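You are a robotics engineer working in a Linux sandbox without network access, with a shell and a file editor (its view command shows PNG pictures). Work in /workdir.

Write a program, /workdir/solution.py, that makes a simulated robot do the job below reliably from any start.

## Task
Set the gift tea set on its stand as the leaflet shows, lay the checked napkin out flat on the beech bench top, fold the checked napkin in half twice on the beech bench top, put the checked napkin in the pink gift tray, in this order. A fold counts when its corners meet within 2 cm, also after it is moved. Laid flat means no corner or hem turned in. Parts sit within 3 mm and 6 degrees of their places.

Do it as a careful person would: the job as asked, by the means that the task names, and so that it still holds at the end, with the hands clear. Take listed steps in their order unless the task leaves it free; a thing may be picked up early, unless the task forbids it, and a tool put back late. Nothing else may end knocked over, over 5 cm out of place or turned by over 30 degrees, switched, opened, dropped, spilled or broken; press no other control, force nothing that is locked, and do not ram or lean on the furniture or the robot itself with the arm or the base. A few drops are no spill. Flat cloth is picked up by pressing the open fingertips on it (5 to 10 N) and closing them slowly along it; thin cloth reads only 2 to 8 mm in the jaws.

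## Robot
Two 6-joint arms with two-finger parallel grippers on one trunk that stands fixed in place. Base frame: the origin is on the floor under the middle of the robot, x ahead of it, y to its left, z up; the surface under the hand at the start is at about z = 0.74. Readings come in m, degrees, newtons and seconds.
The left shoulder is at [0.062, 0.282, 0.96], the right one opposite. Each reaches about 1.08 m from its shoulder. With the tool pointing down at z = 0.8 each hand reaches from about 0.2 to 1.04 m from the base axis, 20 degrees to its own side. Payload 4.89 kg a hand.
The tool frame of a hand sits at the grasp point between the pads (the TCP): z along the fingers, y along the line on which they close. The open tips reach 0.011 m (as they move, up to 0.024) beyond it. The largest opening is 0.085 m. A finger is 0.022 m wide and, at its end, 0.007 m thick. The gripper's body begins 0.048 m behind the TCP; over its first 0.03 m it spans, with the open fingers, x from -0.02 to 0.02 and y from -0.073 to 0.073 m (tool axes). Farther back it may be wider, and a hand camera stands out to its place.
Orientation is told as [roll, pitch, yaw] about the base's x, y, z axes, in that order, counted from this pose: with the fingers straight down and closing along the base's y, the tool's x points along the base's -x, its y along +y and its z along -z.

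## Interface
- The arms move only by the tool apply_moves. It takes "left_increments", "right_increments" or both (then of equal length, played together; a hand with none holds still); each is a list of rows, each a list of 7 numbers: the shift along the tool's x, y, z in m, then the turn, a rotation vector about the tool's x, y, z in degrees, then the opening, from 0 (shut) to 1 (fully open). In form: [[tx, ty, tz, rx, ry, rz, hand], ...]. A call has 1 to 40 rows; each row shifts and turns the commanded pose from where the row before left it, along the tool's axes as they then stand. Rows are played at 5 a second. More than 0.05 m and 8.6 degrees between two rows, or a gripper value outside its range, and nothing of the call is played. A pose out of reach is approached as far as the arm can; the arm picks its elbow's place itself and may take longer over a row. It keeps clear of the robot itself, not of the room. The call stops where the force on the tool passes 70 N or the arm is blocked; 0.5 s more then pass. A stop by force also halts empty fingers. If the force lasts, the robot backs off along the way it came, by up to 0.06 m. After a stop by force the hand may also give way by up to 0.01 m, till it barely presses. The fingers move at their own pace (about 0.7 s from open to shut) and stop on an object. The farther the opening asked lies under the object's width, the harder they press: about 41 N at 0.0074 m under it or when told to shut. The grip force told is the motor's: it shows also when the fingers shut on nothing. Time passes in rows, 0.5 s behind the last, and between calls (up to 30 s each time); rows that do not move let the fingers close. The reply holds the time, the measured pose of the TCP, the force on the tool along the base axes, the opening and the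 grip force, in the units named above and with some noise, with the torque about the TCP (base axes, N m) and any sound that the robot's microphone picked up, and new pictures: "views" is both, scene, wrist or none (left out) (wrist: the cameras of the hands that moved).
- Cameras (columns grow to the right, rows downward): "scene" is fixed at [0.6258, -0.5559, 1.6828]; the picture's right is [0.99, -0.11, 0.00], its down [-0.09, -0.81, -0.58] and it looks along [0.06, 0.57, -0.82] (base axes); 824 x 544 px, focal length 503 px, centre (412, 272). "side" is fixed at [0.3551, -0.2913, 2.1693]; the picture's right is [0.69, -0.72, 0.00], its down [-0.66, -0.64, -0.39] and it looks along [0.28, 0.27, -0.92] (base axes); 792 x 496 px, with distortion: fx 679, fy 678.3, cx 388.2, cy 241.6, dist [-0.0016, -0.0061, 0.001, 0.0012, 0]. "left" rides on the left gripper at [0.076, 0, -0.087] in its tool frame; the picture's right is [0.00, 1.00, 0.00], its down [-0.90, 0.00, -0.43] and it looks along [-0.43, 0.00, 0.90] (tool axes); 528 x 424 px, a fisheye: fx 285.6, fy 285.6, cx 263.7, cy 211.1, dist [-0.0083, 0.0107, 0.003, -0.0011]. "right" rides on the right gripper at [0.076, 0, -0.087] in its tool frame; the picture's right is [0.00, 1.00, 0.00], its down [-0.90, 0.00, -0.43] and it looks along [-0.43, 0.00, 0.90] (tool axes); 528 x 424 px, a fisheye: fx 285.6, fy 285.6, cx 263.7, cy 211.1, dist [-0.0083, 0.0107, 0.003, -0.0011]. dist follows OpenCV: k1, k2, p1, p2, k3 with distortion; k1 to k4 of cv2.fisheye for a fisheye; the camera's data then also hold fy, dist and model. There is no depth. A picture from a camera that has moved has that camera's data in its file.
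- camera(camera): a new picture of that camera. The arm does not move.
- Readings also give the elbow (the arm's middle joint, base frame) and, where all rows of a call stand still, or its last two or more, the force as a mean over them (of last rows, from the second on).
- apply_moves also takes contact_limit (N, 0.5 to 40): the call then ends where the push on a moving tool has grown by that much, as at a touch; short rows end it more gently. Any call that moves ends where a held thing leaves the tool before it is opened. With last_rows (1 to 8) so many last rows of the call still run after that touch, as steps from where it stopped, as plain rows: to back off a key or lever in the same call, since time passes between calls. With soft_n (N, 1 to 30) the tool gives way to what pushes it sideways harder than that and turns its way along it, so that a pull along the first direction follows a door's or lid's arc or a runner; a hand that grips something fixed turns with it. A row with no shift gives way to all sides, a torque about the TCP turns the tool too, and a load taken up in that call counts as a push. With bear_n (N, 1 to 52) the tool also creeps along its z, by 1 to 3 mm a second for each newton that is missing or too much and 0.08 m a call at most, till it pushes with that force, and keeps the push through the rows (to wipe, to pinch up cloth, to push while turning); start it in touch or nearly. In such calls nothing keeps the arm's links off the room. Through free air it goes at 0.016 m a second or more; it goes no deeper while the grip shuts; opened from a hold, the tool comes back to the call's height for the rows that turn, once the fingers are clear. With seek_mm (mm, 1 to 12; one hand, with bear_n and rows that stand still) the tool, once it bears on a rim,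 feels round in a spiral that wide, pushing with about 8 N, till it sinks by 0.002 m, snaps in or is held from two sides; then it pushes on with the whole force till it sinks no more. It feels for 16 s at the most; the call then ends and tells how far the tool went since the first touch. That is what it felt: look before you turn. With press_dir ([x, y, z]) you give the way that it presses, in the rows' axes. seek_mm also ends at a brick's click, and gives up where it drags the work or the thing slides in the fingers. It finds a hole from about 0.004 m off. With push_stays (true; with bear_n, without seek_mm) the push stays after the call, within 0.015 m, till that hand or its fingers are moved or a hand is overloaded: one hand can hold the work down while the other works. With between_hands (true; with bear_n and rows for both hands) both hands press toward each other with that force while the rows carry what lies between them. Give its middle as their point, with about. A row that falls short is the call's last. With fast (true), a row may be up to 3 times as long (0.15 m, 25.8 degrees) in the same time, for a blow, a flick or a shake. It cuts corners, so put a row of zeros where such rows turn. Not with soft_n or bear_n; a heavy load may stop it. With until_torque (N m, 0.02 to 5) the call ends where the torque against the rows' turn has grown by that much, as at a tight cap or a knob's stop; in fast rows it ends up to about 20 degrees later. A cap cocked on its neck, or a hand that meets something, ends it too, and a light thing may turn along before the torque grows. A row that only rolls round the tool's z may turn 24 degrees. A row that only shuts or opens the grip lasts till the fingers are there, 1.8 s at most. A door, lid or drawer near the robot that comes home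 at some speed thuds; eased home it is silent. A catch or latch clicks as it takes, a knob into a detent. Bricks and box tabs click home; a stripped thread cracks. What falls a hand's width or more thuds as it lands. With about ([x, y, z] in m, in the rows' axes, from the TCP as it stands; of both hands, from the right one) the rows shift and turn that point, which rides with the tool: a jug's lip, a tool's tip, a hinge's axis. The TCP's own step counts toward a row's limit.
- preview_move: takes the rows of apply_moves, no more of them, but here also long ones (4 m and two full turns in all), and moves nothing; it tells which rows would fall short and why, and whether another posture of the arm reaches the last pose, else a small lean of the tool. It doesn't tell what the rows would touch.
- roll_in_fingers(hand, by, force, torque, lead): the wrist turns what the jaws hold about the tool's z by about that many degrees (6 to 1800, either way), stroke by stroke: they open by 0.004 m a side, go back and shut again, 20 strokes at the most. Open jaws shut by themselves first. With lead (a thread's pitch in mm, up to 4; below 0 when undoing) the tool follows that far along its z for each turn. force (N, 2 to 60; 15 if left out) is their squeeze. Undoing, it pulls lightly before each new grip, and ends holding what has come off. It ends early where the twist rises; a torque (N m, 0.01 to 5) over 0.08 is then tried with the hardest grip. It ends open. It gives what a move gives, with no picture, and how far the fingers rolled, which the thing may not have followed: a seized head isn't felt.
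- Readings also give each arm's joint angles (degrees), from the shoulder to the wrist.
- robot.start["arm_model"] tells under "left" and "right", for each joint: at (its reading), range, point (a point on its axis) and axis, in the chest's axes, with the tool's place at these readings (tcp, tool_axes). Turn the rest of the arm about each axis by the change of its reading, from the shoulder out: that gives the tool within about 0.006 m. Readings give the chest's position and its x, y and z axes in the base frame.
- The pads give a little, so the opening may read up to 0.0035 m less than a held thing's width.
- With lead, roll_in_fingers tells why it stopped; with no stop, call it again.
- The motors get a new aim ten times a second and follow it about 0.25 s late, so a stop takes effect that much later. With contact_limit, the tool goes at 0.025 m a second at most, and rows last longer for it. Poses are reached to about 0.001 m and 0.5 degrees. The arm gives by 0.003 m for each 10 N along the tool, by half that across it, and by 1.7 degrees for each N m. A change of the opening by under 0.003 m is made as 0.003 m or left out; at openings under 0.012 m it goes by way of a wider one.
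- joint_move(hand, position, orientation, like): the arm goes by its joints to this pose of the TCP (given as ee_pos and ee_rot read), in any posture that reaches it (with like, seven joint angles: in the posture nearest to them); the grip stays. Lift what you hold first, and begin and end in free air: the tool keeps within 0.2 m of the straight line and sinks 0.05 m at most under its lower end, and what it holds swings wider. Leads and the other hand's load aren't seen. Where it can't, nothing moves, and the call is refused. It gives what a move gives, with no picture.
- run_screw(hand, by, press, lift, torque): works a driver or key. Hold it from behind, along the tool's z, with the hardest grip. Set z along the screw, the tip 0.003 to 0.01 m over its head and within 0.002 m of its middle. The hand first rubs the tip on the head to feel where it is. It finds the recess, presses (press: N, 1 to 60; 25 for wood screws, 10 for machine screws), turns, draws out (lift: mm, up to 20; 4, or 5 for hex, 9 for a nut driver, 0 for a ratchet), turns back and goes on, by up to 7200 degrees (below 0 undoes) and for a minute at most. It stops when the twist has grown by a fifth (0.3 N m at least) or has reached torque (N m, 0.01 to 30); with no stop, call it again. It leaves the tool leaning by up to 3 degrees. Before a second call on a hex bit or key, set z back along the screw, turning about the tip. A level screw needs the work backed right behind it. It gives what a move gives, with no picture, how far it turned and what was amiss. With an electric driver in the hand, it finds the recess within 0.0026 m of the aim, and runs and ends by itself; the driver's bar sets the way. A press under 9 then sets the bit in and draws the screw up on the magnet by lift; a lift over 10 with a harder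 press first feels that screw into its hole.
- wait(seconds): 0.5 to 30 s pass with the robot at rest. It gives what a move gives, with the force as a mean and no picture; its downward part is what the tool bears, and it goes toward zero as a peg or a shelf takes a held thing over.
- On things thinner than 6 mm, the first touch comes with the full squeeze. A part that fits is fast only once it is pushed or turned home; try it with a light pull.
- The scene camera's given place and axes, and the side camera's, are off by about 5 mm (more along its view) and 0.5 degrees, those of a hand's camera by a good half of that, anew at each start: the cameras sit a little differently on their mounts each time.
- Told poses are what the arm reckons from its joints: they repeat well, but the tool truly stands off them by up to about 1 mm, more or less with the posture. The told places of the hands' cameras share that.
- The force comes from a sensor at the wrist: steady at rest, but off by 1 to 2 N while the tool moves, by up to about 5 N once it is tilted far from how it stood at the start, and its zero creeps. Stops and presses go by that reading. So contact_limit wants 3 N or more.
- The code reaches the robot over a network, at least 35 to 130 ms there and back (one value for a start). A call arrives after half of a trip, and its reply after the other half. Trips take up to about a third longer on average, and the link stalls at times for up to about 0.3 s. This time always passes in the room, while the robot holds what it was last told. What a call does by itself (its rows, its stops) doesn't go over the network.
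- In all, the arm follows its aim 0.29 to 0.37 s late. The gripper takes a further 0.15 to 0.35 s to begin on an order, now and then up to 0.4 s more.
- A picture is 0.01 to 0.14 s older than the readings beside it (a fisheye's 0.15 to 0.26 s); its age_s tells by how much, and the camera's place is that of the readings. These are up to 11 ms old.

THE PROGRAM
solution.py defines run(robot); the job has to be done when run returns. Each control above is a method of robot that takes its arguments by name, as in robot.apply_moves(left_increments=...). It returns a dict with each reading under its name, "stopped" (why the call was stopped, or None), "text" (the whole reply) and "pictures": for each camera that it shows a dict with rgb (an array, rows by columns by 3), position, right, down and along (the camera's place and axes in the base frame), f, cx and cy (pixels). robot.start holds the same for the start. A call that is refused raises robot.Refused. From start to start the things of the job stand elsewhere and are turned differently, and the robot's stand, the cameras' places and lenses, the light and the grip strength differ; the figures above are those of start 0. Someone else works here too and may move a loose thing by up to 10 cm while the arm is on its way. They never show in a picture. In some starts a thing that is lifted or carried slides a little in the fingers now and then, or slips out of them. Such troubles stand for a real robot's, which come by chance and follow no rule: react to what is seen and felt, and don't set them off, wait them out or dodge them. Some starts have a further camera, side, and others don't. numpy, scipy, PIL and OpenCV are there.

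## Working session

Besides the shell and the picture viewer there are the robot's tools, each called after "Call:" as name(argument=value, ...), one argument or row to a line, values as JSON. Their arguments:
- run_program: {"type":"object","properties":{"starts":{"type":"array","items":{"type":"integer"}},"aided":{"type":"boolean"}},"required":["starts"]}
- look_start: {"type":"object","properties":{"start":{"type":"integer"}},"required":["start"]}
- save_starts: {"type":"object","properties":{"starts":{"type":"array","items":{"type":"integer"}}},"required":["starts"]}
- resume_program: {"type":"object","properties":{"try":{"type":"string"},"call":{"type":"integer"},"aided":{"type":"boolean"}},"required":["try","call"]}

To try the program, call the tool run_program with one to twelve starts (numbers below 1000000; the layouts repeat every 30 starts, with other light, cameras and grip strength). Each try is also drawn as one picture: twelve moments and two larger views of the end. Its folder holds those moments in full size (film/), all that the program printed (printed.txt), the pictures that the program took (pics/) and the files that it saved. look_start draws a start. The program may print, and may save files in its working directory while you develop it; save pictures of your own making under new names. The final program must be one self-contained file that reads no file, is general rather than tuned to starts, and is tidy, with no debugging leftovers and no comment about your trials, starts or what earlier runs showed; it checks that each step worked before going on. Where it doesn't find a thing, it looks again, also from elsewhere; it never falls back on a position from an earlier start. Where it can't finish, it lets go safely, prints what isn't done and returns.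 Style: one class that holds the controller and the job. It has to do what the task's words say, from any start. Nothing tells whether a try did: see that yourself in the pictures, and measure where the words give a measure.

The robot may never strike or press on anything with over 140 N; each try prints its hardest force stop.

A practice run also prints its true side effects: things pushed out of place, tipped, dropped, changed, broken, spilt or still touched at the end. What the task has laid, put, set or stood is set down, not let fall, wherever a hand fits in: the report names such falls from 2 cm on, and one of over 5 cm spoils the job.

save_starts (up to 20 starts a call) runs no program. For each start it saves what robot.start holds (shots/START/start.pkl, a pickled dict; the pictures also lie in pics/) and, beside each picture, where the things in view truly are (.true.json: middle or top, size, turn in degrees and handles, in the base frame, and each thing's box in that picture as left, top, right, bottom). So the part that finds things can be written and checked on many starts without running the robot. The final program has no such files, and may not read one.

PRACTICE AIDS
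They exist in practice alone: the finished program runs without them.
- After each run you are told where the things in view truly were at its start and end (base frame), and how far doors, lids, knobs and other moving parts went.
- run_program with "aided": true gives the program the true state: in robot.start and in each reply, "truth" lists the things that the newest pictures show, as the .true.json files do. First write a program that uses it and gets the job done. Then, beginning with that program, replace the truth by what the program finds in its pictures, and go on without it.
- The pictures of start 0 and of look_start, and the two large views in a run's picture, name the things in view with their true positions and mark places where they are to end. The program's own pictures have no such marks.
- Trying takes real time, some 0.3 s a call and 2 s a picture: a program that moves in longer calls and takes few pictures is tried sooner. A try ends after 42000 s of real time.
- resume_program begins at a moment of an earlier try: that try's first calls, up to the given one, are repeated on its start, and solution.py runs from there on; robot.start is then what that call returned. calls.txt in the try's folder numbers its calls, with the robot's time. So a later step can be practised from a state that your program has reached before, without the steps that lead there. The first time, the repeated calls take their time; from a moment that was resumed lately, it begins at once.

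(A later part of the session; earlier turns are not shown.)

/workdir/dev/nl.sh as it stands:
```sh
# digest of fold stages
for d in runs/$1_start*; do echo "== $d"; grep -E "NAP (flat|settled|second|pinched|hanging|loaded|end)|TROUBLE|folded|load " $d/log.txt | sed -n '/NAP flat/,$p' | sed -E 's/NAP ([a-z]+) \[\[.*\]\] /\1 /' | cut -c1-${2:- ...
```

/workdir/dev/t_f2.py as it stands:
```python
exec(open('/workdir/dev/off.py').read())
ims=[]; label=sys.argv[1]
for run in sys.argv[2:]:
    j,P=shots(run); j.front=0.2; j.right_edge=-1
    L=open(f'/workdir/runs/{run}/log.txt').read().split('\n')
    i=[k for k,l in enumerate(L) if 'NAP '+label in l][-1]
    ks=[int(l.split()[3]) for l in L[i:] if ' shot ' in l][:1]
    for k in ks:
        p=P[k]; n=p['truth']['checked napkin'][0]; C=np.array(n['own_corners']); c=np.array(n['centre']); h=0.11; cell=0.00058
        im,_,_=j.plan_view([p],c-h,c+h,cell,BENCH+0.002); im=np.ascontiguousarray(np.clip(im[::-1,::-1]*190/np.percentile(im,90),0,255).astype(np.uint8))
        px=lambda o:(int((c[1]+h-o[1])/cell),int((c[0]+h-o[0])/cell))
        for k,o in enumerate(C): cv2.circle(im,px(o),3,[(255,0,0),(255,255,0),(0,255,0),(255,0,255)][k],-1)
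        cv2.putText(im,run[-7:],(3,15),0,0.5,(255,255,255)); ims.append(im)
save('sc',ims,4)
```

Call:
run_program(
  starts=[0,2,5,7,9,12,13,16,19,22,24,28],
  aided=true,
)

```text
start 0: the program ran to its end; ended at 454 s after 189 calls; force stops 0; side effects: none; picture: runs/046_start0/film.png
truly, at the start (base frame, m): tea set stand middle [0.565, 0.295, 0.747], turned -86.0 degrees; gift teapot middle [0.808, 0.175, 0.757], turned 9.0 degrees; coiled teapot lid middle [0.752, 0.293, 0.759], turned -90.0 degrees; gift teacup middle [0.757, 0.474, 0.756], turned 49.0 degrees; gift teacup middle [0.673, 0.411, 0.764], turned -32.0 degrees; gift teacup middle [0.68, 0.241, 0.764], turned -102.0 degrees; gift teacup middle [0.789, 0.416, 0.764], turned 83.0 degrees; checked napkin middle [0.654, 0.094, 0.761], its own corners [[0.59, 0.073, 0.74], [0.684, 0.013, 0.745], [0.765, 0.105, 0.741], [0.559, 0.181, 0.741]], 34% lying open; beech bench top top [0.83, 0.245, 0.74], turned -90.0 degrees; tray top [0.625, -0.258, 0.744], turned -87.0 degrees; pink gift tray middle [0.625, -0.258, 0.751], turned -87.0 degrees; board of tea things middle [0.72, 0.345, 0.746], turned -90.0 degrees
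truly, at the end (base frame, m): tea set stand middle [0.565, 0.295, 0.747], turned -86.0 degrees; gift teapot middle [0.826, 0.195, 0.756], turned 18.0 degrees; coiled teapot lid middle [0.752, 0.293, 0.759], turned -90.0 degrees; gift teacup middle [0.757, 0.474, 0.756], turned 49.0 degrees; gift teacup middle [0.673, 0.411, 0.764], turned -32.0 degrees; gift teacup middle [0.68, 0.241, 0.764], turned -102.0 degrees; gift teacup middle [0.789, 0.416, 0.764], turned 83.0 degrees; checked napkin middle [0.641, -0.233, 0.751], its own corners [[0.583, -0.295, 0.752], [0.55, -0.26, 0.748], [0.556, -0.271, 0.749], [0.583, -0.305, 0.755]], 27% lying open; beech bench top top [0.83, 0.245, 0.74], turned -90.0 degrees; tray top [0.621, -0.257, 0.744], turned -87.0 degrees; pink gift tray middle [0.621, -0.257, 0.751], turned -87.0 degrees; board of tea things middle [0.72, 0.345, 0.746], turned -90.0 degrees

start 2: the program ran to its end; ended at 440 s after 180 calls; force stops 0; side effects: none; picture: runs/046_start2/film.png
truly, at the start (base frame, m): tea set stand middle [0.374, 0.34, 0.747], turned 99.0 degrees; gift teapot middle [0.643, 0.269, 0.777], turned -91.0 degrees; coiled teapot lid middle [0.614, 0.198, 0.759], turned -86.0 degrees; gift teacup middle [0.528, 0.294, 0.764], turned 89.0 degrees; gift teacup middle [0.592, 0.355, 0.764], turned -99.0 degrees; gift teacup middle [0.544, 0.217, 0.764], turned -86.0 degrees; gift teacup middle [0.569, 0.121, 0.758], turned 29.0 degrees; checked napkin middle [0.611, -0.058, 0.757], its own corners [[0.561, -0.061, 0.741], [0.651, -0.089, 0.741], [0.717, -0.043, 0.741], [0.518, 0.034, 0.741]], 31% lying open; beech bench top top [0.68, 0.145, 0.74], turned -90.0 degrees; tray top [0.445,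 -0.334, 0.744], turned -85.0 degrees; board of tea things middle [0.578, 0.248, 0.746], turned -86.0 degrees; pink gift tray middle [0.445, -0.334, 0.751], turned -85.0 degrees; tea set leaflet middle [0.867, 0.093, 0.873], turned -80.0 degrees
truly, at the end (base frame, m): tea set stand middle [0.374, 0.34, 0.747], turned 99.0 degrees; gift teapot middle [0.643, 0.269, 0.777], turned -91.0 degrees; coiled teapot lid middle [0.614, 0.198, 0.759], turned -86.0 degrees; gift teacup middle [0.528, 0.294, 0.764], turned 89.0 degrees; gift teacup middle [0.592, 0.355, 0.764], turned -99.0 degrees; gift teacup middle [0.544, 0.217, 0.764], turned -86.0 degrees; gift teacup middle [0.569, 0.121, 0.758], turned 29.0 degrees; checked napkin middle [0.463, -0.32, 0.748], its own corners [[0.394, -0.386, 0.745], [0.406, -0.395, 0.746], [0.396, -0.383, 0.755], [0.394, -0.382, 0.746]], 25% lying open; beech bench top top [0.68, 0.145, 0.74], turned -90.0 degrees; tray top [0.447, -0.332, 0.744], turned -85.0 degrees; pink gift tray middle [0.447, -0.332, 0.751], turned -85.0 degrees; board of tea things middle [0.578, 0.248, 0.746], turned -86.0 degrees

start 5: the program ran to its end; ended at 414 s after 169 calls; force stops 0; side effects: none; picture: runs/046_start5/film.png
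truly, at the start (base frame, m): tea set stand middle [0.555, 0.318, 0.747], turned 87.0 degrees; gift teapot middle [0.745, 0.33, 0.777], turned -89.0 degrees; coiled teapot lid middle [0.747, 0.245, 0.759], turned -89.0 degrees; gift teacup middle [0.758, 0.402, 0.764], turned 76.0 degrees; gift teacup middle [0.674, 0.195, 0.764], turned 164.0 degrees; gift teacup middle [0.82, 0.197, 0.753], turned -83.0 degrees; gift teacup middle [0.657, 0.271, 0.764], turned 132.0 degrees; checked napkin middle [0.707, 0.057, 0.757], its own corners [[0.641, 0.071, 0.741], [0.734, 0.02, 0.746], [0.813, 0.009, 0.741], [0.649, 0.175, 0.741]], 32% lying open; beech bench top top [0.83, 0.195, 0.74], turned -90.0 degrees; tray top [0.643, -0.186, 0.744], turned -101.0 degrees; board of tea things middle [0.714, 0.296, 0.746], turned -89.0 degrees; pink gift tray middle [0.643, -0.186, 0.751], turned -101.0 degrees
truly, at the end (base frame, m): tea set stand middle [0.555, 0.318, 0.747], turned 87.0 degrees; gift teapot middle [0.745, 0.33, 0.777], turned -89.0 degrees; coiled teapot lid middle [0.747, 0.245, 0.759], turned -89.0 degrees; gift teacup middle [0.758, 0.402, 0.764], turned 76.0 degrees; gift teacup middle [0.674, 0.195, 0.764], turned 164.0 degrees; gift teacup middle [0.82, 0.197, 0.753], turned -83.0 degrees; gift teacup middle [0.657, 0.271, 0.764], turned 132.0 degrees; checked napkin middle [0.641, -0.188, 0.748], its own corners [[0.569, -0.241, 0.745], [0.567, -0.25, 0.745], [0.568, -0.252, 0.747], [0.58, -0.25, 0.745]], 26% lying open; beech bench top top [0.83, 0.195, 0.74], turned -90.0 degrees; tray top [0.641, -0.186, 0.744], turned -101.0 degrees; board of tea things middle [0.714, 0.296, 0.746], turned -89.0 degrees; pink gift tray middle [0.641, -0.186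, 0.751], turned -101.0 degrees

start 7: the program ran to its end; ended at 401 s after 170 calls; force stops 0; side effects: ts tray was pushed out of place; ts tray is still touched; picture: runs/046_start7/film.png
truly, at the start (base frame, m): tea set stand middle [0.527, 0.438, 0.747], turned -99.0 degrees; gift teapot middle [0.864, 0.465, 0.761], turned -101.0 degrees; coiled teapot lid middle [0.826, 0.341, 0.748], turned -32.0 degrees; gift teacup middle [0.637, 0.512, 0.757], turned 57.0 degrees; gift teacup middle [0.789, 0.286, 0.764], turned 132.0 degrees; gift teacup middle [0.669, 0.371, 0.764], turned -177.0 degrees; gift teacup middle [0.745, 0.34, 0.764], turned -179.0 degrees; checked napkin middle [0.661, 0.104, 0.758], its own corners [[0.612, 0.091, 0.743], [0.716, 0.054, 0.741], [0.759, 0.141, 0.741], [0.572, 0.182, 0.741]], 27% lying open; beech bench top top [0.83, 0.295, 0.74], turned -90.0 degrees; tray top [0.655, -0.167, 0.744], turned -84.0 degrees; pink gift tray middle [0.655, -0.167, 0.751], turned -84.0 degrees; board of tea things middle [0.72, 0.395, 0.746], turned -90.0 degrees
truly, at the end (base frame, m): tea set stand middle [0.527, 0.438, 0.747], turned -99.0 degrees; gift teapot middle [0.864, 0.465, 0.761], turned -101.0 degrees; coiled teapot lid middle [0.826, 0.341, 0.748], turned -32.0 degrees; gift teacup middle [0.637, 0.512, 0.757], turned 57.0 degrees; gift teacup middle [0.789, 0.286, 0.764], turned 132.0 degrees; gift teacup middle [0.669, 0.371, 0.764], turned -177.0 degrees; gift teacup middle [0.745, 0.34, 0.764], turned -179.0 degrees; checked napkin middle [0.547, 0.039, 0.743], its own corners [[0.485, -0.029, 0.75], [0.509, -0.006, 0.741], [0.481, -0.026, 0.741], [0.479, -0.026, 0.747]], 26% lying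 open; beech bench top top [0.83, 0.295, 0.74], turned -90.0 degrees; tray top [0.758, 0.049, 0.744], turned -90.0 degrees; pink gift tray middle [0.758, 0.049, 0.751], turned -90.0 degrees; board of tea things middle [0.72, 0.395, 0.746], turned -90.0 degrees; tea set leaflet middle [1.044, 0.206, 0.873], turned -70.0 degrees
Trouble('the left hand fell short of its place')

start 9: the program ran to its end; ended at 332 s after 143 calls; force stops 0; side effects: none; picture: runs/046_start9/film.png
truly, at the start (base frame, m): tea set stand middle [0.433, 0.153, 0.747], turned 115.0 degrees; gift teapot middle [0.682, 0.272, 0.777], turned 20.0 degrees; coiled teapot lid middle [0.652, 0.143, 0.759], turned -90.0 degrees; gift teacup middle [0.555, 0.306, 0.764], turned -30.0 degrees; gift teacup middle [0.584, 0.225, 0.764], turned -90.0 degrees; gift teacup middle [0.584, 0.167, 0.764], turned -90.0 degrees; gift teacup middle [0.618, 0.065, 0.757], turned 177.0 degrees; checked napkin middle [0.648, -0.046, 0.759], its own corners [[0.584, -0.036, 0.741], [0.679, -0.082, 0.75], [0.748, -0.087, 0.741], [0.585, 0.063, 0.741]], 29% lying open; beech bench top top [0.73, 0.095, 0.74], turned -90.0 degrees; tray top [0.523, -0.307, 0.744], turned -82.0 degrees; board of tea things middle [0.62, 0.195, 0.746], turned -90.0 degrees; pink gift tray middle [0.523, -0.307, 0.751], turned -82.0 degrees; tea set leaflet middle [0.954, 0.068, 0.873], turned -94.0 degrees
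truly, at the end (base frame, m): tea set stand middle [0.433, 0.153, 0.747], turned 115.0 degrees; gift teapot middle [0.682, 0.272, 0.777], turned 20.0 degrees; coiled teapot lid middle [0.652, 0.143, 0.759], turned -90.0 degrees; gift teacup middle [0.555, 0.306, 0.764], turned -30.0 degrees; gift teacup middle [0.584, 0.225, 0.764], turned -90.0 degrees; gift teacup middle [0.584, 0.167, 0.764], turned -90.0 degrees; gift teacup middle [0.635, 0.046, 0.751], turned -149.0 degrees; checked napkin middle [0.515, -0.305, 0.747], its own corners [[0.464, -0.246, 0.747], [0.437, -0.237, 0.745], [0.441, -0.238, 0.754], [0.441, -0.275, 0.748]], 28% lying open; beech bench top top [0.73, 0.095, 0.74], turned -90.0 degrees; tray top [0.52, -0.306, 0.744], turned -82.0 degrees; pink gift tray middle [0.52, -0.306, 0.751], turned -82.0 degrees; board of tea things middle [0.62, 0.195, 0.746], turned -90.0 degrees

start 12: the program ran to its end; ended at 424 s after 177 calls; force stops 0; side effects: none; picture: runs/046_start12/film.png
truly, at the start (base frame, m): tea set stand middle [0.547, 0.147, 0.747], turned -104.0 degrees; gift teapot middle [0.753, 0.351, 0.777], turned 124.0 degrees; coiled teapot lid middle [0.752, 0.193, 0.759], turned -90.0 degrees; gift teacup middle [0.803, 0.241, 0.757], turned -79.0 degrees; gift teacup middle [0.758, 0.135, 0.764], turned 138.0 degrees; gift teacup middle [0.728, 0.274, 0.764], turned -120.0 degrees; gift teacup middle [0.692, 0.166, 0.764], turned 8.0 degrees; checked napkin middle [0.677, -0.032, 0.755], its own corners [[0.608, -0.026, 0.741], [0.711, -0.066, 0.745], [0.758, -0.066, 0.741], [0.616, 0.077, 0.741]], 30% lying open; beech bench top top [0.83, 0.145, 0.74], turned -90.0 degrees; tray top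 [0.601, -0.352, 0.744], turned -88.0 degrees; pink gift tray middle [0.601, -0.352, 0.751], turned -88.0 degrees
truly, at the end (base frame, m): tea set stand middle [0.547, 0.147, 0.747], turned -104.0 degrees; gift teapot middle [0.753, 0.351, 0.777], turned 124.0 degrees; coiled teapot lid middle [0.752, 0.193, 0.759], turned -90.0 degrees; gift teacup middle [0.803, 0.241, 0.757], turned -79.0 degrees; gift teacup middle [0.758, 0.135, 0.764], turned 138.0 degrees; gift teacup middle [0.728, 0.274, 0.764], turned -120.0 degrees; gift teacup middle [0.692, 0.166, 0.764], turned 8.0 degrees; checked napkin middle [0.608, -0.349, 0.749], its own corners [[0.531, -0.394, 0.753], [0.552, -0.417, 0.751], [0.553, -0.418, 0.752], [0.523, -0.399, 0.747]], 25% lying open; beech bench top top [0.83, 0.145, 0.74], turned -90.0 degrees; tray top [0.6, -0.352, 0.744], turned -88.0 degrees; pink gift tray middle [0.6, -0.352, 0.751], turned -88.0 degrees; board of tea things middle [0.72, 0.245, 0.746], turned -90.0 degrees

start 13: the program ran to its end; ended at 402 s after 165 calls; force stops 0; side effects: none; picture: runs/046_start13/film.png
truly, at the start (base frame, m): tea set stand middle [0.565, 0.292, 0.747], turned -94.0 degrees; gift teapot middle [0.672, 0.179, 0.777], turned 79.0 degrees; coiled teapot lid middle [0.754, 0.228, 0.759], turned -94.0 degrees; gift teacup middle [0.738, 0.177, 0.764], turned 163.0 degrees; gift teacup middle [0.725, 0.318, 0.764], turned 24.0 degrees; gift teacup middle [0.648, 0.375, 0.758], turned -58.0 degrees; gift teacup middle [0.721, 0.396, 0.764], turned 40.0 degrees; checked napkin middle [0.717, -0.012, 0.759], its own corners [[0.619, -0.032, 0.741], [0.752, -0.046, 0.742], [0.805, -0.031, 0.741], [0.642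, 0.077, 0.741]], 30% lying open; beech bench top top [0.83, 0.195, 0.74], turned -90.0 degrees; tray top [0.587, -0.202, 0.744], turned -95.0 degrees; pink gift tray middle [0.587, -0.202, 0.751], turned -95.0 degrees; board of tea things middle [0.725, 0.282, 0.746], turned -94.0 degrees
truly, at the end (base frame, m): tea set stand middle [0.565, 0.292, 0.747], turned -94.0 degrees; gift teapot middle [0.672, 0.179, 0.777], turned 79.0 degrees; coiled teapot lid middle [0.754, 0.228, 0.759], turned -94.0 degrees; gift teacup middle [0.738, 0.177, 0.764], turned 163.0 degrees; gift teacup middle [0.725, 0.318, 0.764], turned 24.0 degrees; gift teacup middle [0.648, 0.375, 0.758], turned -58.0 degrees; gift teacup middle [0.721, 0.396, 0.764], turned 40.0 degrees; checked napkin middle [0.579, -0.2, 0.747], its own corners [[0.524, -0.265, 0.76], [0.505, -0.257, 0.745], [0.504, -0.259, 0.749], [0.506, -0.252, 0.754]], 26% lying open; beech bench top top [0.83, 0.195, 0.74], turned -90.0 degrees; tray top [0.583, -0.201, 0.744], turned -95.0 degrees; pink gift tray middle [0.583, -0.201, 0.751], turned -95.0 degrees; board of tea things middle [0.725, 0.282, 0.746], turned -94.0 degrees

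start 16: the program ran to its end; ended at 347 s after 140 calls; force stops 0; side effects: ts tray was pushed out of place; ts tray is still touched; ts napkin is still touched; picture: runs/046_start16/film.png
truly, at the start (base frame, m): tea set stand middle [0.399, 0.324, 0.747], turned -88.0 degrees; gift teapot middle [0.614, 0.462, 0.777], turned 117.0 degrees; coiled teapot lid middle [0.602, 0.293, 0.759], turned -90.0 degrees; gift teacup middle [0.584, 0.338, 0.764], turned -24.0 degrees; gift teacup middle [0.622, 0.202, 0.752], turned 9.0 degrees; gift teacup middle [0.488, 0.369, 0.758], turned -50.0 degrees; gift teacup middle [0.486, 0.228, 0.756], turned 150.0 degrees; checked napkin middle [0.603, 0.081, 0.758], its own corners [[0.526, 0.101, 0.747], [0.627, 0.052, 0.747], [0.699, 0.033, 0.741], [0.562, 0.191, 0.741]], 28% lying open; beech bench top top [0.68, 0.245, 0.74], turned -90.0 degrees; tray top [0.458, -0.135, 0.744], turned -114.0 degrees; board of tea things middle [0.57, 0.345, 0.746], turned -90.0 degrees; tea set leaflet middle [0.849, 0.24, 0.873], turned -79.0 degrees; pink gift tray middle [0.458, -0.135, 0.751], turned -114.0 degrees
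truly, at the end (base frame, m): tea set stand middle [0.399, 0.324, 0.747], turned -88.0 degrees; gift teapot middle [0.614, 0.462, 0.777], turned 117.0 degrees; coiled teapot lid middle [0.602, 0.293, 0.759], turned -90.0 degrees; gift teacup middle [0.584, 0.338, 0.764], turned -24.0 degrees; gift teacup middle [0.622, 0.202, 0.752], turned 9.0 degrees; gift teacup middle [0.488, 0.369, 0.758], turned -50.0 degrees; gift teacup middle [0.486, 0.228, 0.756], turned 150.0 degrees; checked napkin middle [0.396, 0.029, 0.743], its own corners [[0.334, -0.037, 0.741], [0.327, -0.035, 0.752], [0.328, -0.034, 0.741], [0.343, -0.02, 0.744]], 25% lying open; beech bench top top [0.68, 0.245, 0.74], turned -90.0 degrees; tray top [0.601, 0.04, 0.744], turned -90.0 degrees; pink gift tray middle [0.601, 0.04, 0.751], turned -90.0 degrees; board of tea things middle [0.57, 0.345, 0.746], turned -90.0 degrees; tea set leaflet middle [0.849, 0.24, 0.873], turned -79.0 degrees
Trouble('the right hand fell short of its place')

start 19: the program ran to its end; ended at 349 s after 149 calls; force stops 0; side effects: none; picture: runs/046_start19/film.png
truly, at the start (base frame, m): tea set stand middle [0.37, 0.16, 0.747], turned -87.0 degrees; gift teapot middle [0.672, 0.07, 0.756], turned 71.0 degrees; coiled teapot lid middle [0.602, 0.143, 0.759], turned -90.0 degrees; gift teacup middle [0.601, 0.212, 0.764], turned -160.0 degrees; gift teacup middle [0.533, 0.206, 0.764], turned -1.0 degrees; gift teacup middle [0.651, 0.316, 0.758], turned -141.0 degrees; gift teacup middle [0.534, 0.142, 0.764], turned -44.0 degrees; checked napkin middle [0.527, -0.059, 0.76], its own corners [[0.471, -0.066, 0.741], [0.57, -0.075, 0.741], [0.639, -0.041, 0.741], [0.446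, 0.038, 0.741]], 28% lying open; beech bench top top [0.68, 0.095, 0.74], turned -90.0 degrees; tray top [0.482, -0.384, 0.744], turned -82.0 degrees; board of tea things middle [0.57, 0.195, 0.746], turned -90.0 degrees; tea set leaflet middle [0.872, 0.0, 0.873], turned -104.0 degrees; pink gift tray middle [0.482, -0.384, 0.751], turned -82.0 degrees
truly, at the end (base frame, m): tea set stand middle [0.37, 0.16, 0.747], turned -87.0 degrees; gift teapot middle [0.673, 0.072, 0.756], turned 81.0 degrees; coiled teapot lid middle [0.602, 0.143, 0.759], turned -90.0 degrees; gift teacup middle [0.601, 0.212, 0.764], turned -160.0 degrees; gift teacup middle [0.533, 0.206, 0.764], turned -1.0 degrees; gift teacup middle [0.651, 0.316, 0.758], turned -141.0 degrees; gift teacup middle [0.534, 0.142, 0.764], turned -44.0 degrees; checked napkin middle [0.499, -0.378, 0.749], its own corners [[0.443, -0.299, 0.745], [0.438, -0.323, 0.744], [0.425, -0.319, 0.745], [0.427, -0.317, 0.745]], 26% lying open; beech bench top top [0.68, 0.095, 0.74], turned -90.0 degrees; tray top [0.483, -0.388, 0.744], turned -82.0 degrees; pink gift tray middle [0.483, -0.388, 0.751], turned -82.0 degrees; board of tea things middle [0.57, 0.195, 0.746], turned -90.0 degrees

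start 22: the program ran to its end; ended at 678 s after 279 calls; force stops 0; side effects: none; picture: runs/046_start22/film.png
truly, at the start (base frame, m): tea set stand middle [0.372, 0.241, 0.747], turned -76.0 degrees; gift teapot middle [0.591, 0.231, 0.777], turned -86.0 degrees; coiled teapot lid middle [0.597, 0.146, 0.759], turned -86.0 degrees; gift teacup middle [0.496, 0.302, 0.764], turned -134.0 degrees; gift teacup middle [0.597, 0.085, 0.764], turned 23.0 degrees; gift teacup middle [0.6, 0.3, 0.764], turned -75.0 degrees; gift teacup middle [0.467, 0.138, 0.752], turned -78.0 degrees; checked napkin middle [0.54, -0.134, 0.76], its own corners [[0.451, -0.153, 0.746], [0.564, -0.163, 0.748], [0.617, -0.162, 0.741], [0.476, -0.044, 0.741]], 26% lying open; beech bench top top [0.68, 0.095, 0.74], turned -90.0 degrees; tray top [0.445, -0.364, 0.744], turned -109.0 degrees; board of tea things middle [0.561, 0.196, 0.746], turned -86.0 degrees; pink gift tray middle [0.445, -0.364, 0.751], turned -109.0 degrees; tea set leaflet middle [0.874, 0.099, 0.873], turned -89.0 degrees
truly, at the end (base frame, m): tea set stand middle [0.372, 0.241, 0.747], turned -76.0 degrees; gift teapot middle [0.591, 0.231, 0.777], turned -86.0 degrees; coiled teapot lid middle [0.597, 0.146, 0.759], turned -86.0 degrees; gift teacup middle [0.496, 0.302, 0.764], turned -134.0 degrees; gift teacup middle [0.597, 0.085, 0.764], turned 23.0 degrees; gift teacup middle [0.6, 0.3, 0.764], turned -75.0 degrees; gift teacup middle [0.467, 0.138, 0.752], turned -78.0 degrees; checked napkin middle [0.474, -0.389, 0.75], its own corners [[0.431, -0.309, 0.745], [0.433, -0.313, 0.76], [0.42, -0.309, 0.749], [0.432, -0.312, 0.746]], 25% lying open; beech bench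 top top [0.68, 0.095, 0.74], turned -90.0 degrees; tray top [0.448, -0.364, 0.744], turned -109.0 degrees; pink gift tray middle [0.448, -0.364, 0.751], turned -109.0 degrees; board of tea things middle [0.561, 0.196, 0.746], turned -86.0 degrees

start 24: the program ran to its end; ended at 445 s after 181 calls; force stops 0; side effects: none; picture: runs/046_start24/film.png
truly, at the start (base frame, m): tea set stand middle [0.536, 0.322, 0.747], turned 58.0 degrees; gift teapot middle [0.759, 0.503, 0.758], turned 4.0 degrees; coiled teapot lid middle [0.752, 0.293, 0.759], turned -90.0 degrees; gift teacup middle [0.639, 0.463, 0.758], turned 51.0 degrees; gift teacup middle [0.743, 0.349, 0.764], turned 95.0 degrees; gift teacup middle [0.684, 0.41, 0.764], turned 173.0 degrees; gift teacup middle [0.739, 0.237, 0.764], turned -19.0 degrees; checked napkin middle [0.656, 0.107, 0.758], its own corners [[0.598, 0.101, 0.741], [0.677, 0.03, 0.743], [0.755, 0.092, 0.741], [0.591, 0.214, 0.741]], 29% lying open; beech bench top top [0.83, 0.245, 0.74], turned -90.0 degrees; tray top [0.621, -0.122, 0.744], turned -100.0 degrees; pink gift tray middle [0.621, -0.122, 0.751], turned -100.0 degrees; board of tea things middle [0.72, 0.345, 0.746], turned -90.0 degrees
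truly, at the end (base frame, m): tea set stand middle [0.536, 0.322, 0.747], turned 58.0 degrees; gift teapot middle [0.759, 0.503, 0.758], turned 4.0 degrees; coiled teapot lid middle [0.752, 0.293, 0.759], turned -90.0 degrees; gift teacup middle [0.639, 0.463, 0.758], turned 51.0 degrees; gift teacup middle [0.743, 0.349, 0.764], turned 95.0 degrees; gift teacup middle [0.684, 0.41, 0.764], turned 173.0 degrees; gift teacup middle [0.739, 0.237, 0.764], turned -19.0 degrees; checked napkin middle [0.621, -0.119, 0.749], its own corners [[0.532, -0.127, 0.751], [0.545, -0.167, 0.748], [0.557, -0.189, 0.745], [0.531, -0.156, 0.745]], 27% lying open; beech bench top top [0.83, 0.245, 0.74], turned -90.0 degrees; tray top [0.618, -0.122, 0.744], turned -99.0 degrees; board of tea things middle [0.72, 0.345, 0.746], turned -90.0 degrees

start 28: the program ran to its end; ended at 789 s after 324 calls; force stops 0; side effects: ts tray was pushed out of place; picture: runs/046_start28/film.png
truly, at the start (base frame, m): tea set stand middle [0.428, 0.209, 0.747], turned 63.0 degrees; gift teapot middle [0.673, 0.247, 0.777], turned 81.0 degrees; coiled teapot lid middle [0.652, 0.143, 0.759], turned -90.0 degrees; gift teacup middle [0.607, 0.299, 0.764], turned -57.0 degrees; gift teacup middle [0.565, 0.219, 0.764], turned 109.0 degrees; gift teacup middle [0.559, 0.102, 0.764], turned -131.0 degrees; gift teacup middle [0.68, 0.067, 0.757], turned -21.0 degrees; checked napkin middle [0.522, -0.105, 0.757], its own corners [[0.467, -0.111, 0.742], [0.541, -0.181, 0.742], [0.617, -0.102, 0.741], [0.444, -0.004, 0.741]], 28% lying open; beech bench top top [0.73, 0.095, 0.74], turned -90.0 degrees; tray top [0.522, -0.372, 0.744], turned -102.0 degrees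; board of tea things middle [0.62, 0.195, 0.746], turned -90.0 degrees; pink gift tray middle [0.522, -0.372, 0.751], turned -102.0 degrees; tea set leaflet middle [0.928, -0.029, 0.873], turned -83.0 degrees
truly, at the end (base frame, m): tea set stand middle [0.428, 0.209, 0.747], turned 63.0 degrees; gift teapot middle [0.673, 0.247, 0.777], turned 81.0 degrees; coiled teapot lid middle [0.652, 0.143, 0.759], turned -90.0 degrees; gift teacup middle [0.607, 0.299, 0.764], turned -57.0 degrees; gift teacup middle [0.565, 0.219, 0.764], turned 109.0 degrees; gift teacup middle [0.559, 0.102, 0.764], turned -131.0 degrees; gift teacup middle [0.68, 0.067, 0.757], turned -21.0 degrees; checked napkin middle [0.605, -0.102, 0.747], its own corners [[0.682, -0.278, 0.751], [0.63, -0.049, 0.787], [0.599, 0.076, 0.741], [0.461, -0.148, 0.75]], 70% lying open; beech bench top top [0.73, 0.095, 0.74], turned -90.0 degrees; tray top [0.904, -0.392, 0.744], turned -90.0 degrees; board of tea things middle [0.62, 0.195, 0.746], turned -90.0 degrees; tea set leaflet middle [0.928, -0.029, 0.873], turned -83.0 degrees; pink gift tray middle [0.904, -0.392, 0.751], turned -90.0 degrees
Trouble('the napkin could not be laid flat')
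```

```bash
cd /workdir && sh dev/nl.sh 046 150
```

```text
== runs/046_start0
256.6 #113 flat [278, 280, 280, 281, 387, 404] 0.99
289.5 #125 shot 20 right look/see_napkin/see_folded ([[788, 80, 1], [787, -200, 9], [790, -201, 10], [785, 78, 2]], 0.52)
289.5 #125 folded (([0.2976, 0.1473, 0.2952, 0.1466]), ([0.0005, 0.0029, 0.008 , 0.0103]), 0.0015)
311.7 #134 settled [1, 4, 277, 278, 278, 279] 0.52
318.7 #137 shot 21 right look/see_napkin/see_folded ([[789, 78, 1], [788, -201, 3], [789, -200, 3], [785, 77, 2]], 0.52)
318.7 #137 folded (([0.2989, 0.1461, 0.2947, 0.1482]), ([0.0007, 0.0027, 0.0125, 0.0106]), 0.0029)
342.2 #145 pinched [2, 6, 218, 218, 220, 220] 0.39
347.6 #147 hanging [16, 25, 41, 47, 54, 57] 0.09
356.1 #150 second [7, 27, 40, 46, 66, 72] 0.26
362.4 #153 shot 24 right look/see_napkin/see_folded ([[515, -88, 5], [474, -67, 4], [479, -71, 6], [541, -93, 3]], 0.26)
362.4 #153 folded (([0.1586, 0.1308, 0.1645, 0.1666]), ([0.0198, 0.0018, 0.0038, 0.0217]), 0.0034)
407.2 #170 pinched [16, 17, 29, 44, 46, 61] 0.21
416.1 #173 loaded [10, 13, 35, 43, 48, 56] 0.27
423.1 #176 shot 29 left look/see_napkin/see_folded ([[726, -30, 12], [696, 7, 8], [701, -5, 9], [726, -40, 15]], 0.27)
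423.1 #176 folded (([0.1417, 0.1461, 0.169 , 0.1614]), ([0.0031, 0.0019, 0.0016, 0.0335]), 0.0041)
453.9 #189 end [10, 13, 36, 44, 48, 56] 0.27
== runs/046_start12
242.4 #104 flat [282, 283, 283, 288, 401, 403] 0.99
276.7 #116 shot 18 right look/see_napkin/see_folded ([[777, -59, 1], [763, -342, 9], [768, -336, 11], [774, -62, 10]], 0.51)
276.7 #116 folded (([0.2975, 0.1466, 0.2957, 0.1467]), ([0.0026, 0.0036, 0.0059, 0.0115]), 0.0014)
298.4 #125 settled [3, 4, 276, 277, 278, 279] 0.5
301.6 #127 shot 19 right look/see_napkin/see_folded ([[773, -61, 1], [764, -339, 4], [767, -337, 5], [776, -60, 1]], 0.5)
301.6 #127 folded (([0.2952, 0.1471, 0.2969, 0.1475]), ([0.0031, 0.0024, 0.011 , 0.0154]), 0.0042)
320.3 #134 pinched [0, 3, 205, 205, 207, 207] 0.38
325.7 #136 hanging [10, 17, 17, 21, 29, 31] 0.06
334.0 #139 second [2, 5, 6, 11, 13, 14] 0.23
341.1 #142 shot 22 right look/see_napkin/see_folded ([[487, -255, 2], [491, -263, 8], [493, -264, 9], [496, -265, 5]], 0.23)
341.1 #142 folded (([0.1443, 0.1427, 0.1546, 0.1346]), ([0.0032, 0.0084, 0.0068, 0.0097]), 0.0016)
384.8 #159 pinched [3, 11, 21, 23, 27, 30] 0.21
393.5 #162 loaded [3, 10, 31, 33, 33, 36] 0.25
400.8 #165 shot 27 right look/see_napkin/see_folded ([[681, -186, 13], [701, -209, 11], [703, -211, 12], [674, -191, 7]], 0.25)
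400.8 #165 folded (([0.1454, 0.1274, 0.1587, 0.1605]), ([0.0048, 0.0021, 0.0027, 0.0229]), 0.0016)
424.2 #177 end [2, 11, 31, 33, 34, 36] 0.25
== runs/046_start13
202.6 #89 flat [278, 280, 281, 286, 394, 402] 0.97
239.6 #101 shot 17 right look/see_napkin/see_folded ([[792, -212, 19], [796, 50, 11], [811, 57, 4], [792, -223, 9]], 0.5)
239.6 #101 folded (([0.294 , 0.1492, 0.2944, 0.1437]), ([0.0017, 0.0053, 0.012 , 0.0067]), 0.0031)
262.8 #110 settled [5, 8, 273, 273, 276, 276] 0.5
269.9 #113 shot 18 right look/see_napkin/see_folded ([[793, -222, 10], [804, 54, 4], [810, 50, 1], [792, -222, 5]], 0.5)
269.9 #113 folded (([0.296 , 0.1472, 0.2933, 0.1456]), ([0.0013, 0.0049, 0.0112, 0.0129]), 0.0034)
294.5 #121 pinched [6, 7, 215, 216, 216, 216] 0.39
299.9 #123 hanging [6, 10, 16, 17, 25, 26] 0.06
308.4 #126 second [6, 6, 9, 9, 15, 15] 0.25
314.7 #129 shot 21 left look/see_napkin/see_folded ([[479, -80, 15], [476, -76, 1], [474, -82, 1], [477, -81, 9]], 0.25)
314.7 #129 folded (([0.1481, 0.156 , 0.1525, 0.1517]), ([0.0004, 0.0065, 0.0038, 0.0119]), 0.0027)
360.8 #147 pinched [5, 8, 9, 23, 27, 28] 0.22
369.5 #150 loaded [4, 9, 10, 23, 23, 26] 0.26
376.5 #153 shot 26 right look/see_napkin/see_folded ([[703, -80, 20], [683, -74, 5], [683, -76, 9], [684, -69, 14]], 0.26)
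376.5 #153 folded (([0.1443, 0.1457, 0.1544, 0.1479]), ([0.0021, 0.0024, 0.0009, 0.0127]), 0.0015)
402.1 #165 end [5, 9, 10, 23, 24, 25] 0.26
== runs/046_start16
200.3 #86 flat [268, 280, 287, 289, 382, 413] 0.98
236.1 #98 shot 18 right look/see_napkin/see_folded ([[635, 127, 22], [618, -134, 18], [636, -150, 1], [626, 115, 1]], 0.49)
236.1 #98 folded (([0.2972, 0.1466, 0.292 , 0.1488]), ([0.0049, 0.0022, 0.009 , 0.005 ]), 0.0027)
262.0 #108 settled [5, 21, 263, 266, 278, 281] 0.5
265.2 #110 shot 19 left look/see_napkin/see_folded ([[638, 129, 9], [632, -152, 4], [635, -149, 1], [625, 114, 1]], 0.5)
265.2 #110 folded (([0.2986, 0.1469, 0.291 , 0.1489]), ([0.0041, 0.0016, 0.0086, 0.008 ]), 0.0017)
286.9 #117 pinched [6, 20, 207, 208, 220, 221] 0.39
292.2 #119 hanging [15, 19, 21, 22, 28, 40] 0.06
300.6 #122 second [7, 12, 14, 19, 21, 24] 0.25
307.1 #125 shot 22 left look/see_napkin/see_folded ([[334, -37, 1], [327, -35, 13], [328, -34, 1], [343, -20, 4]], 0.25)
307.1 #125 folded (([0.1486, 0.1458, 0.1513, 0.147 ]), ([0.0021, 0.0036, 0.004 , 0.007 ]), 0.0014)
347.2 #140 Traceback (most recent call last):  File "solution.py", line 1810, in run    try: main(j)         ~~~~^^^  File "solution.py", line 1820, i
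== runs/046_start19
158.8 #75 flat [279, 282, 284, 289, 392, 410] 0.97
193.5 #87 shot 15 right look/see_napkin/see_folded ([[621, -29, 8], [634, -313, 5], [634, -313, 3], [626, -27, 1]], 0.51)
193.5 #87 folded (([0.2963, 0.1456, 0.2956, 0.1498]), ([0.0042, 0.0014, 0.0075, 0.0091]), 0.0021)
216.1 #96 settled [1, 2, 279, 279, 281, 281] 0.51
223.2 #99 shot 16 right look/see_napkin/see_folded ([[626, -30, 1], [633, -311, 2], [632, -311, 1], [626, -32, 1]], 0.51)
223.2 #99 folded (([0.2969, 0.1452, 0.294 , 0.1496]), ([0.0039, 0.0022, 0.01  , 0.0107]), 0.0023)
243.2 #106 pinched [2, 12, 195, 197, 205, 207] 0.38
248.6 #108 hanging [11, 13, 18, 34, 38, 38] 0.08
256.9 #111 second [8, 20, 21, 24, 27, 31] 0.23
263.9 #114 shot 19 right look/see_napkin/see_folded ([[340, -71, 1], [354, -87, 1], [330, -88, 1], [323, -92, 1]], 0.23)
263.9 #114 folded (([0.1454, 0.1379, 0.1605, 0.1436]), ([0.0127, 0.0004, 0.0259, 0.0063]), 0.0058)
308.9 #131 pinched [4, 20, 23, 23, 27, 27] 0.2
317.6 #134 loaded [3, 13, 13, 24, 25, 27] 0.26
324.6 #137 shot 24 right look/see_napkin/see_folded ([[574, -34, 5], [565, -57, 4], [553, -51, 5], [555, -49, 5]], 0.26)
324.6 #137 folded (([0.1396, 0.1486, 0.1596, 0.1527]), ([0.0074, 0.0059, 0.0227, 0.0115]), 0.0039)
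349.0 #149 end [3, 13, 14, 24, 25, 27] 0.26
== runs/046_start2
239.9 #104 flat [279, 281, 282, 286, 398, 400] 0.98
274.1 #116 shot 21 right look/see_napkin/see_folded ([[660, 16, 4], [658, 18, 4], [666, -250, 26], [681, -262, 1]], 0.5)
274.1 #116 folded (([0.2984, 0.1466, 0.291 , 0.1458]), ([0.002 , 0.0042, 0.0075, 0.0079]), 0.0027)
305.7 #127 settled [5, 9, 275, 278, 280, 283] 0.51
308.9 #129 shot 22 right look/see_napkin/see_folded ([[674, 29, 3], [673, 34, 2], [681, -249, 9], [685, -246, 1]], 0.51)
308.9 #129 folded (([0.2983, 0.1451, 0.2919, 0.1462]), ([0.0037, 0.0025, 0.0101, 0.01  ]), 0.0024)
329.1 #136 pinched [2, 13, 197, 199, 207, 209] 0.38
334.4 #138 hanging [2, 10, 11, 25, 31, 31] 0.09
342.8 #141 second [11, 13, 17, 21, 27, 29] 0.24
348.8 #144 shot 25 left look/see_napkin/see_folded ([[362, -112, 1], [353, -118, 1], [341, -126, 16], [337, -122, 4]], 0.24)
348.8 #144 folded (([0.1349, 0.1419, 0.1684, 0.1473]), ([0.0009, 0.0036, 0.0168, 0.0126]), 0.0029)
399.1 #162 pinched [9, 11, 13, 18, 20, 26] 0.19
407.8 #165 loaded [4, 10, 11, 15, 18, 18] 0.25
414.3 #168 shot 30 right look/see_napkin/see_folded ([[552, -90, 5], [563, -100, 6], [555, -87, 15], [552, -86, 6]], 0.25)
414.3 #168 folded (([0.1416, 0.14  , 0.1581, 0.153 ]), ([0.0065, 0.0086, 0.003 , 0.0137]), 0.0015)
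439.6 #180 end [4, 9, 11, 15, 18, 18] 0.25
== runs/046_start22
476.5 #203 flat [283, 284, 287, 290, 402, 407] 1.0
511.7 #215 shot 33 right look/see_napkin/see_folded ([[622, -276, 10], [610, -4, 13], [621, 6, 3], [625, -278, 1]], 0.5)
511.7 #215 folded (([0.2945, 0.1463, 0.2998, 0.1481]), ([0.0028, 0.0027, 0.0083, 0.0122]), 0.0017)
544.1 #226 settled [6, 14, 276, 276, 279, 279] 0.51
547.5 #228 shot 34 right look/see_napkin/see_folded ([[620, -276, 8], [616, 0, 14], [620, 3, 1], [621, -276, 2]], 0.51)
547.5 #228 folded (([0.2958, 0.1457, 0.2987, 0.149 ]), ([0.0032, 0.0029, 0.0109, 0.0135]), 0.0019)
565.4 #235 pinched [6, 16, 209, 211, 214, 216] 0.39
570.9 #237 hanging [8, 17, 18, 18, 24, 35] 0.07
579.5 #240 second [6, 10, 14, 15, 16, 18] 0.26
585.6 #243 shot 37 left look/see_napkin/see_folded ([[334, -8, 1], [331, -17, 16], [321, -13, 4], [331, -13, 2]], 0.26)
585.6 #243 folded (([0.1458, 0.1505, 0.1508, 0.1505]), ([0.0052, 0.0039, 0.0095, 0.0049]), 0.0016)
636.1 #261 pinched [6, 11, 15, 15, 17, 17] 0.21
644.6 #264 loaded [3, 12, 13, 14, 16, 18] 0.25
651.5 #267 shot 42 right look/see_napkin/see_folded ([[546, -45, 5], [549, -48, 20], [535, -48, 9], [548, -47, 6]], 0.25)
651.5 #267 folded (([0.1442, 0.1482, 0.153 , 0.1462]), ([0.0014, 0.0129, 0.0073, 0.008 ]), 0.0088)
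677.6 #279 end [3, 12, 13, 14, 16, 17] 0.25
== runs/046_start24
238.5 #105 flat [277, 280, 282, 283, 391, 402] 0.98
271.8 #117 shot 18 right look/see_napkin/see_folded ([[770, 109, 1], [775, -166, 1], [778, -174, 11], [767, 100, 10]], 0.51)
271.8 #117 folded (([0.297 , 0.1448, 0.2912, 0.1454]), ([0.0031, 0.0031, 0.0045, 0.0086]), 0.0016)
294.4 #126 settled [9, 11, 270, 272, 281, 283] 0.51
301.2 #129 shot 19 right look/see_napkin/see_folded ([[768, 107, 1], [775, -165, 1], [775, -176, 1], [773, 105, 8]], 0.51)
301.2 #129 folded (([0.2975, 0.1456, 0.291 , 0.1455]), ([0.0027, 0.0021, 0.01  , 0.0074]), 0.0017)
331.3 #137 pinched [3, 8, 202, 204, 205, 207] 0.38
336.8 #139 hanging [15, 20, 27, 40, 41, 55] 0.08
345.2 #142 second [8, 27, 31, 36, 44, 47] 0.26
351.7 #145 shot 22 right look/see_napkin/see_folded ([[468, -44, 1], [492, -71, 1], [494, -79, 1], [514, -55, 1]], 0.26)
351.7 #145 folded (([0.1399, 0.1396, 0.1652, 0.1622]), ([0.0024, 0.0043, 0.0043, 0.0344]), 0.0015)
397.5 #162 pinched [21, 23, 29, 35, 42, 56] 0.22
406.1 #165 loaded [17, 26, 30, 42, 42, 67] 0.27
413.2 #168 shot 27 left look/see_napkin/see_folded ([[675, 1, 11], [694, -36, 8], [709, -57, 5], [679, -28, 5]], 0.27)
413.2 #168 folded (([0.1512, 0.1318, 0.1833, 0.1675]), ([0.0094, 0.0028, 0.0014, 0.038 ]), 0.0058)
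445.0 #181 end [18, 25, 30, 42, 42, 67] 0.27
== runs/046_start28
== runs/046_start5
211.1 #93 flat [282, 282, 283, 286, 397, 404] 0.98
244.7 #105 shot 17 right look/see_napkin/see_folded ([[773, 101, 1], [771, -181, 1], [765, -180, 6], [770, 97, 2]], 0.51)
244.7 #105 folded (([0.2932, 0.147 , 0.2983, 0.1456]), ([0.0017, 0.0021, 0.0149, 0.0097]), 0.003)
267.5 #114 settled [3, 9, 276, 279, 281, 284] 0.52
274.4 #117 shot 18 right look/see_napkin/see_folded ([[772, 99, 1], [772, -180, 1], [765, -185, 1], [771, 96, 2]], 0.52)
274.4 #117 folded (([0.2931, 0.1478, 0.3007, 0.1449]), ([0.0018, 0.0013, 0.0194, 0.0107]), 0.003)
299.3 #125 pinched [5, 5, 199, 203, 204, 208] 0.38
305.0 #127 hanging [3, 9, 10, 11, 12, 16] 0.09
314.1 #130 second [4, 6, 10, 32, 32, 32] 0.26
320.5 #133 shot 21 right look/see_napkin/see_folded ([[482, -76, 1], [481, -82, 2], [481, -86, 3], [513, -85, 2]], 0.26)
320.5 #133 folded (([0.1404, 0.1522, 0.1496, 0.1524]), ([0.0029, 0.0047, 0.0055, 0.01  ]), 0.0025)
367.3 #150 pinched [4, 6, 10, 26, 26, 26] 0.22
375.9 #153 loaded [3, 10, 12, 12, 13, 15] 0.25
382.9 #156 shot 26 left look/see_napkin/see_folded ([[696, -59, 5], [697, -69, 5], [697, -71, 7], [709, -66, 5]], 0.25)
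382.9 #156 folded (([0.1401, 0.1463, 0.1558, 0.146 ]), ([0.0024, 0.0052, 0.0076, 0.0095]), 0.0015)
414.2 #169 end [3, 9, 11, 12, 13, 14] 0.26
== runs/046_start7
257.3 #116 flat [277, 286, 286, 286, 394, 408] 0.98
290.7 #128 shot 20 right look/see_napkin/see_folded ([[773, -136, 13], [764, 124, 17], [785, 140, 3], [783, -137, 13]], 0.49)
290.7 #128 folded (([0.295 , 0.1467, 0.2985, 0.146 ]), ([0.0007, 0.002 , 0.0141, 0.0085]), 0.0027)
313.2 #137 settled [9, 15, 271, 277, 277, 283] 0.49
320.3 #140 shot 21 right look/see_napkin/see_folded ([[779, -142, 7], [782, 135, 16], [786, 141, 3], [785, -136, 6]], 0.49)
320.3 #140 folded (([0.2965, 0.1462, 0.2987, 0.1475]), ([0.0012, 0.001 , 0.0132, 0.0121]), 0.0019)
344.1 #148 pinched [6, 14, 206, 208, 212, 214] 0.39
349.7 #150 hanging [8, 11, 15, 20, 30, 30] 0.06
358.5 #153 second [6, 7, 10, 34, 34, 37] 0.26
364.7 #156 shot 24 right look/see_napkin/see_folded ([[485, -29, 10], [509, -6, 1], [481, -26, 1], [479, -26, 7]], 0.26)
364.7 #156 folded (([0.1456, 0.1534, 0.1502, 0.1525]), ([0.0023, 0.0036, 0.0031, 0.0103]), 0.0016)
400.8 #170 Traceback (most recent call last):  File "solution.py", line 1810, in run    try: main(j)         ~~~~^^^  File "solution.py", line 1820, i
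== runs/046_start9
153.1 #69 flat [275, 279, 285, 290, 387, 412] 0.97
182.9 #81 shot 15 right look/see_napkin/see_folded ([[685, -35, 1], [687, -311, 9], [696, -315, 1], [667, -41, 1]], 0.49)
182.9 #81 folded (([0.2961, 0.146 , 0.2986, 0.1507]), ([0.0011, 0.0033, 0.0118, 0.0179]), 0.0022)
204.3 #90 settled [7, 23, 273, 276, 278, 281] 0.5
207.5 #92 shot 16 right look/see_napkin/see_folded ([[692, -36, 1], [695, -317, 6], [695, -312, 1], [669, -40, 1]], 0.5)
207.5 #92 folded (([0.2962, 0.1452, 0.2999, 0.1505]), ([0.0008, 0.0034, 0.0086, 0.0165]), 0.0023)
225.0 #99 pinched [6, 19, 213, 216, 217, 220] 0.39
230.3 #101 hanging [20, 21, 32, 46, 46, 49] 0.07
238.6 #104 second [12, 14, 18, 36, 40, 41] 0.27
244.1 #107 shot 19 left look/see_napkin/see_folded ([[385, -76, 5], [372, -71, 1], [368, -75, 12], [363, -110, 4]], 0.27)
244.1 #107 folded (([0.1415, 0.1564, 0.1669, 0.1554]), ([0.0005, 0.0029, 0.0125, 0.0246]), 0.0022)
293.8 #125 pinched [12, 21, 25, 36, 40, 41] 0.24
302.3 #128 loaded [10, 25, 27, 36, 37, 37] 0.27
309.2 #131 shot 24 right look/see_napkin/see_folded ([[602, -80, 7], [578, -68, 5], [581, -69, 14], [576, -105, 8]], 0.27)
309.2 #131 folded (([0.1333, 0.1531, 0.175 , 0.164 ]), ([0.0005, 0.0082, 0.0091, 0.0291]), 0.0021)
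332.1 #143 end [10, 25, 29, 37, 37, 38] 0.28
```

```bash
cd /workdir && OMP_NUM_THREADS=1 python3 dev/t_f2.py second 046_start0 046_start2 046_start5 046_start7 046_start9 046_start12 046_start13 046_start16 046_start19 046_start22 046_start24; for s in 0 24 9 19; do grep -E "NAP (settled|pinched|hanging|second)|pinched \{" runs/046_start$s/log.txt | tail -9 | head -6| cut -c1-170; done
```

```text
184.0 #80 pinched {'left': 0.0015, 'right': 0.0021}
274.2 #119 pinched {'left': 0.0015, 'right': 0.0015}
311.7 #134 NAP settled [[789, 78, 1], [788, -201, 3], [789, -200, 3], [785, 77, 2]] [1, 4, 277, 278, 278, 279] 0.52
342.2 #144 pinched {'left': 0.0027, 'right': 0.0024}
342.2 #145 NAP pinched [[793, 44, 1], [786, -174, 4], [786, -176, 5], [787, 44, 2]] [2, 6, 218, 218, 220, 220] 0.39
347.6 #147 NAP hanging [[416, -78, 68], [387, -48, 46], [378, -67, 59], [429, -73, 75]] [16, 25, 41, 47, 54, 57] 0.09
161.6 #70 pinched {'left': 0.0017, 'right': 0.0023}
256.2 #111 pinched {'left': 0.002, 'right': 0.0017}
294.4 #126 NAP settled [[768, 107, 1], [775, -165, 1], [775, -176, 1], [773, 105, 8]] [9, 11, 270, 272, 281, 283] 0.51
331.3 #136 pinched {'left': 0.0023, 'right': 0.0036}
331.3 #137 NAP pinched [[765, 74, 1], [784, -129, 1], [785, -132, 1], [767, 72, 8]] [3, 8, 202, 204, 205, 207] 0.38
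336.8 #139 NAP hanging [[407, -40, 41], [398, -69, 68], [397, -81, 77], [418, -67, 68]] [15, 20, 27, 40, 41, 55] 0.08
72.7 #32 pinched {'left': 0.0076}
167.2 #75 pinched {'left': 0.0016, 'right': 0.0016}
204.3 #90 NAP settled [[692, -36, 1], [695, -317, 6], [695, -312, 1], [669, -40, 1]] [7, 23, 273, 276, 278, 281] 0.5
225.0 #98 pinched {'left': 0.0104, 'right': 0.0032}
225.0 #99 NAP pinched [[685, -67, 1], [697, -287, 6], [698, -284, 1], [667, -73, 1]] [6, 19, 213, 216, 217, 220] 0.39
230.3 #101 NAP hanging [[286, -78, 65], [313, -74, 49], [292, -74, 46], [297, -120, 49]] [20, 21, 32, 46, 46, 49] 0.07
71.3 #32 pinched {'left': 0.0024}
177.6 #81 pinched {'left': 0.0016, 'right': 0.0016}
216.1 #96 NAP settled [[626, -30, 1], [633, -311, 2], [632, -311, 1], [626, -32, 1]] [1, 2, 279, 279, 281, 281] 0.51
243.2 #105 pinched {'left': 0.0032, 'right': 0.0032}
243.2 #106 NAP pinched [[640, -75, 1], [638, -270, 3], [639, -272, 2], [633, -65, 1]] [2, 12, 195, 197, 205, 207] 0.38
248.6 #108 NAP hanging [[233, -60, 80], [264, -70, 72], [265, -68, 61], [258, -79, 58]] [11, 13, 18, 34, 38, 38] 0.08
```

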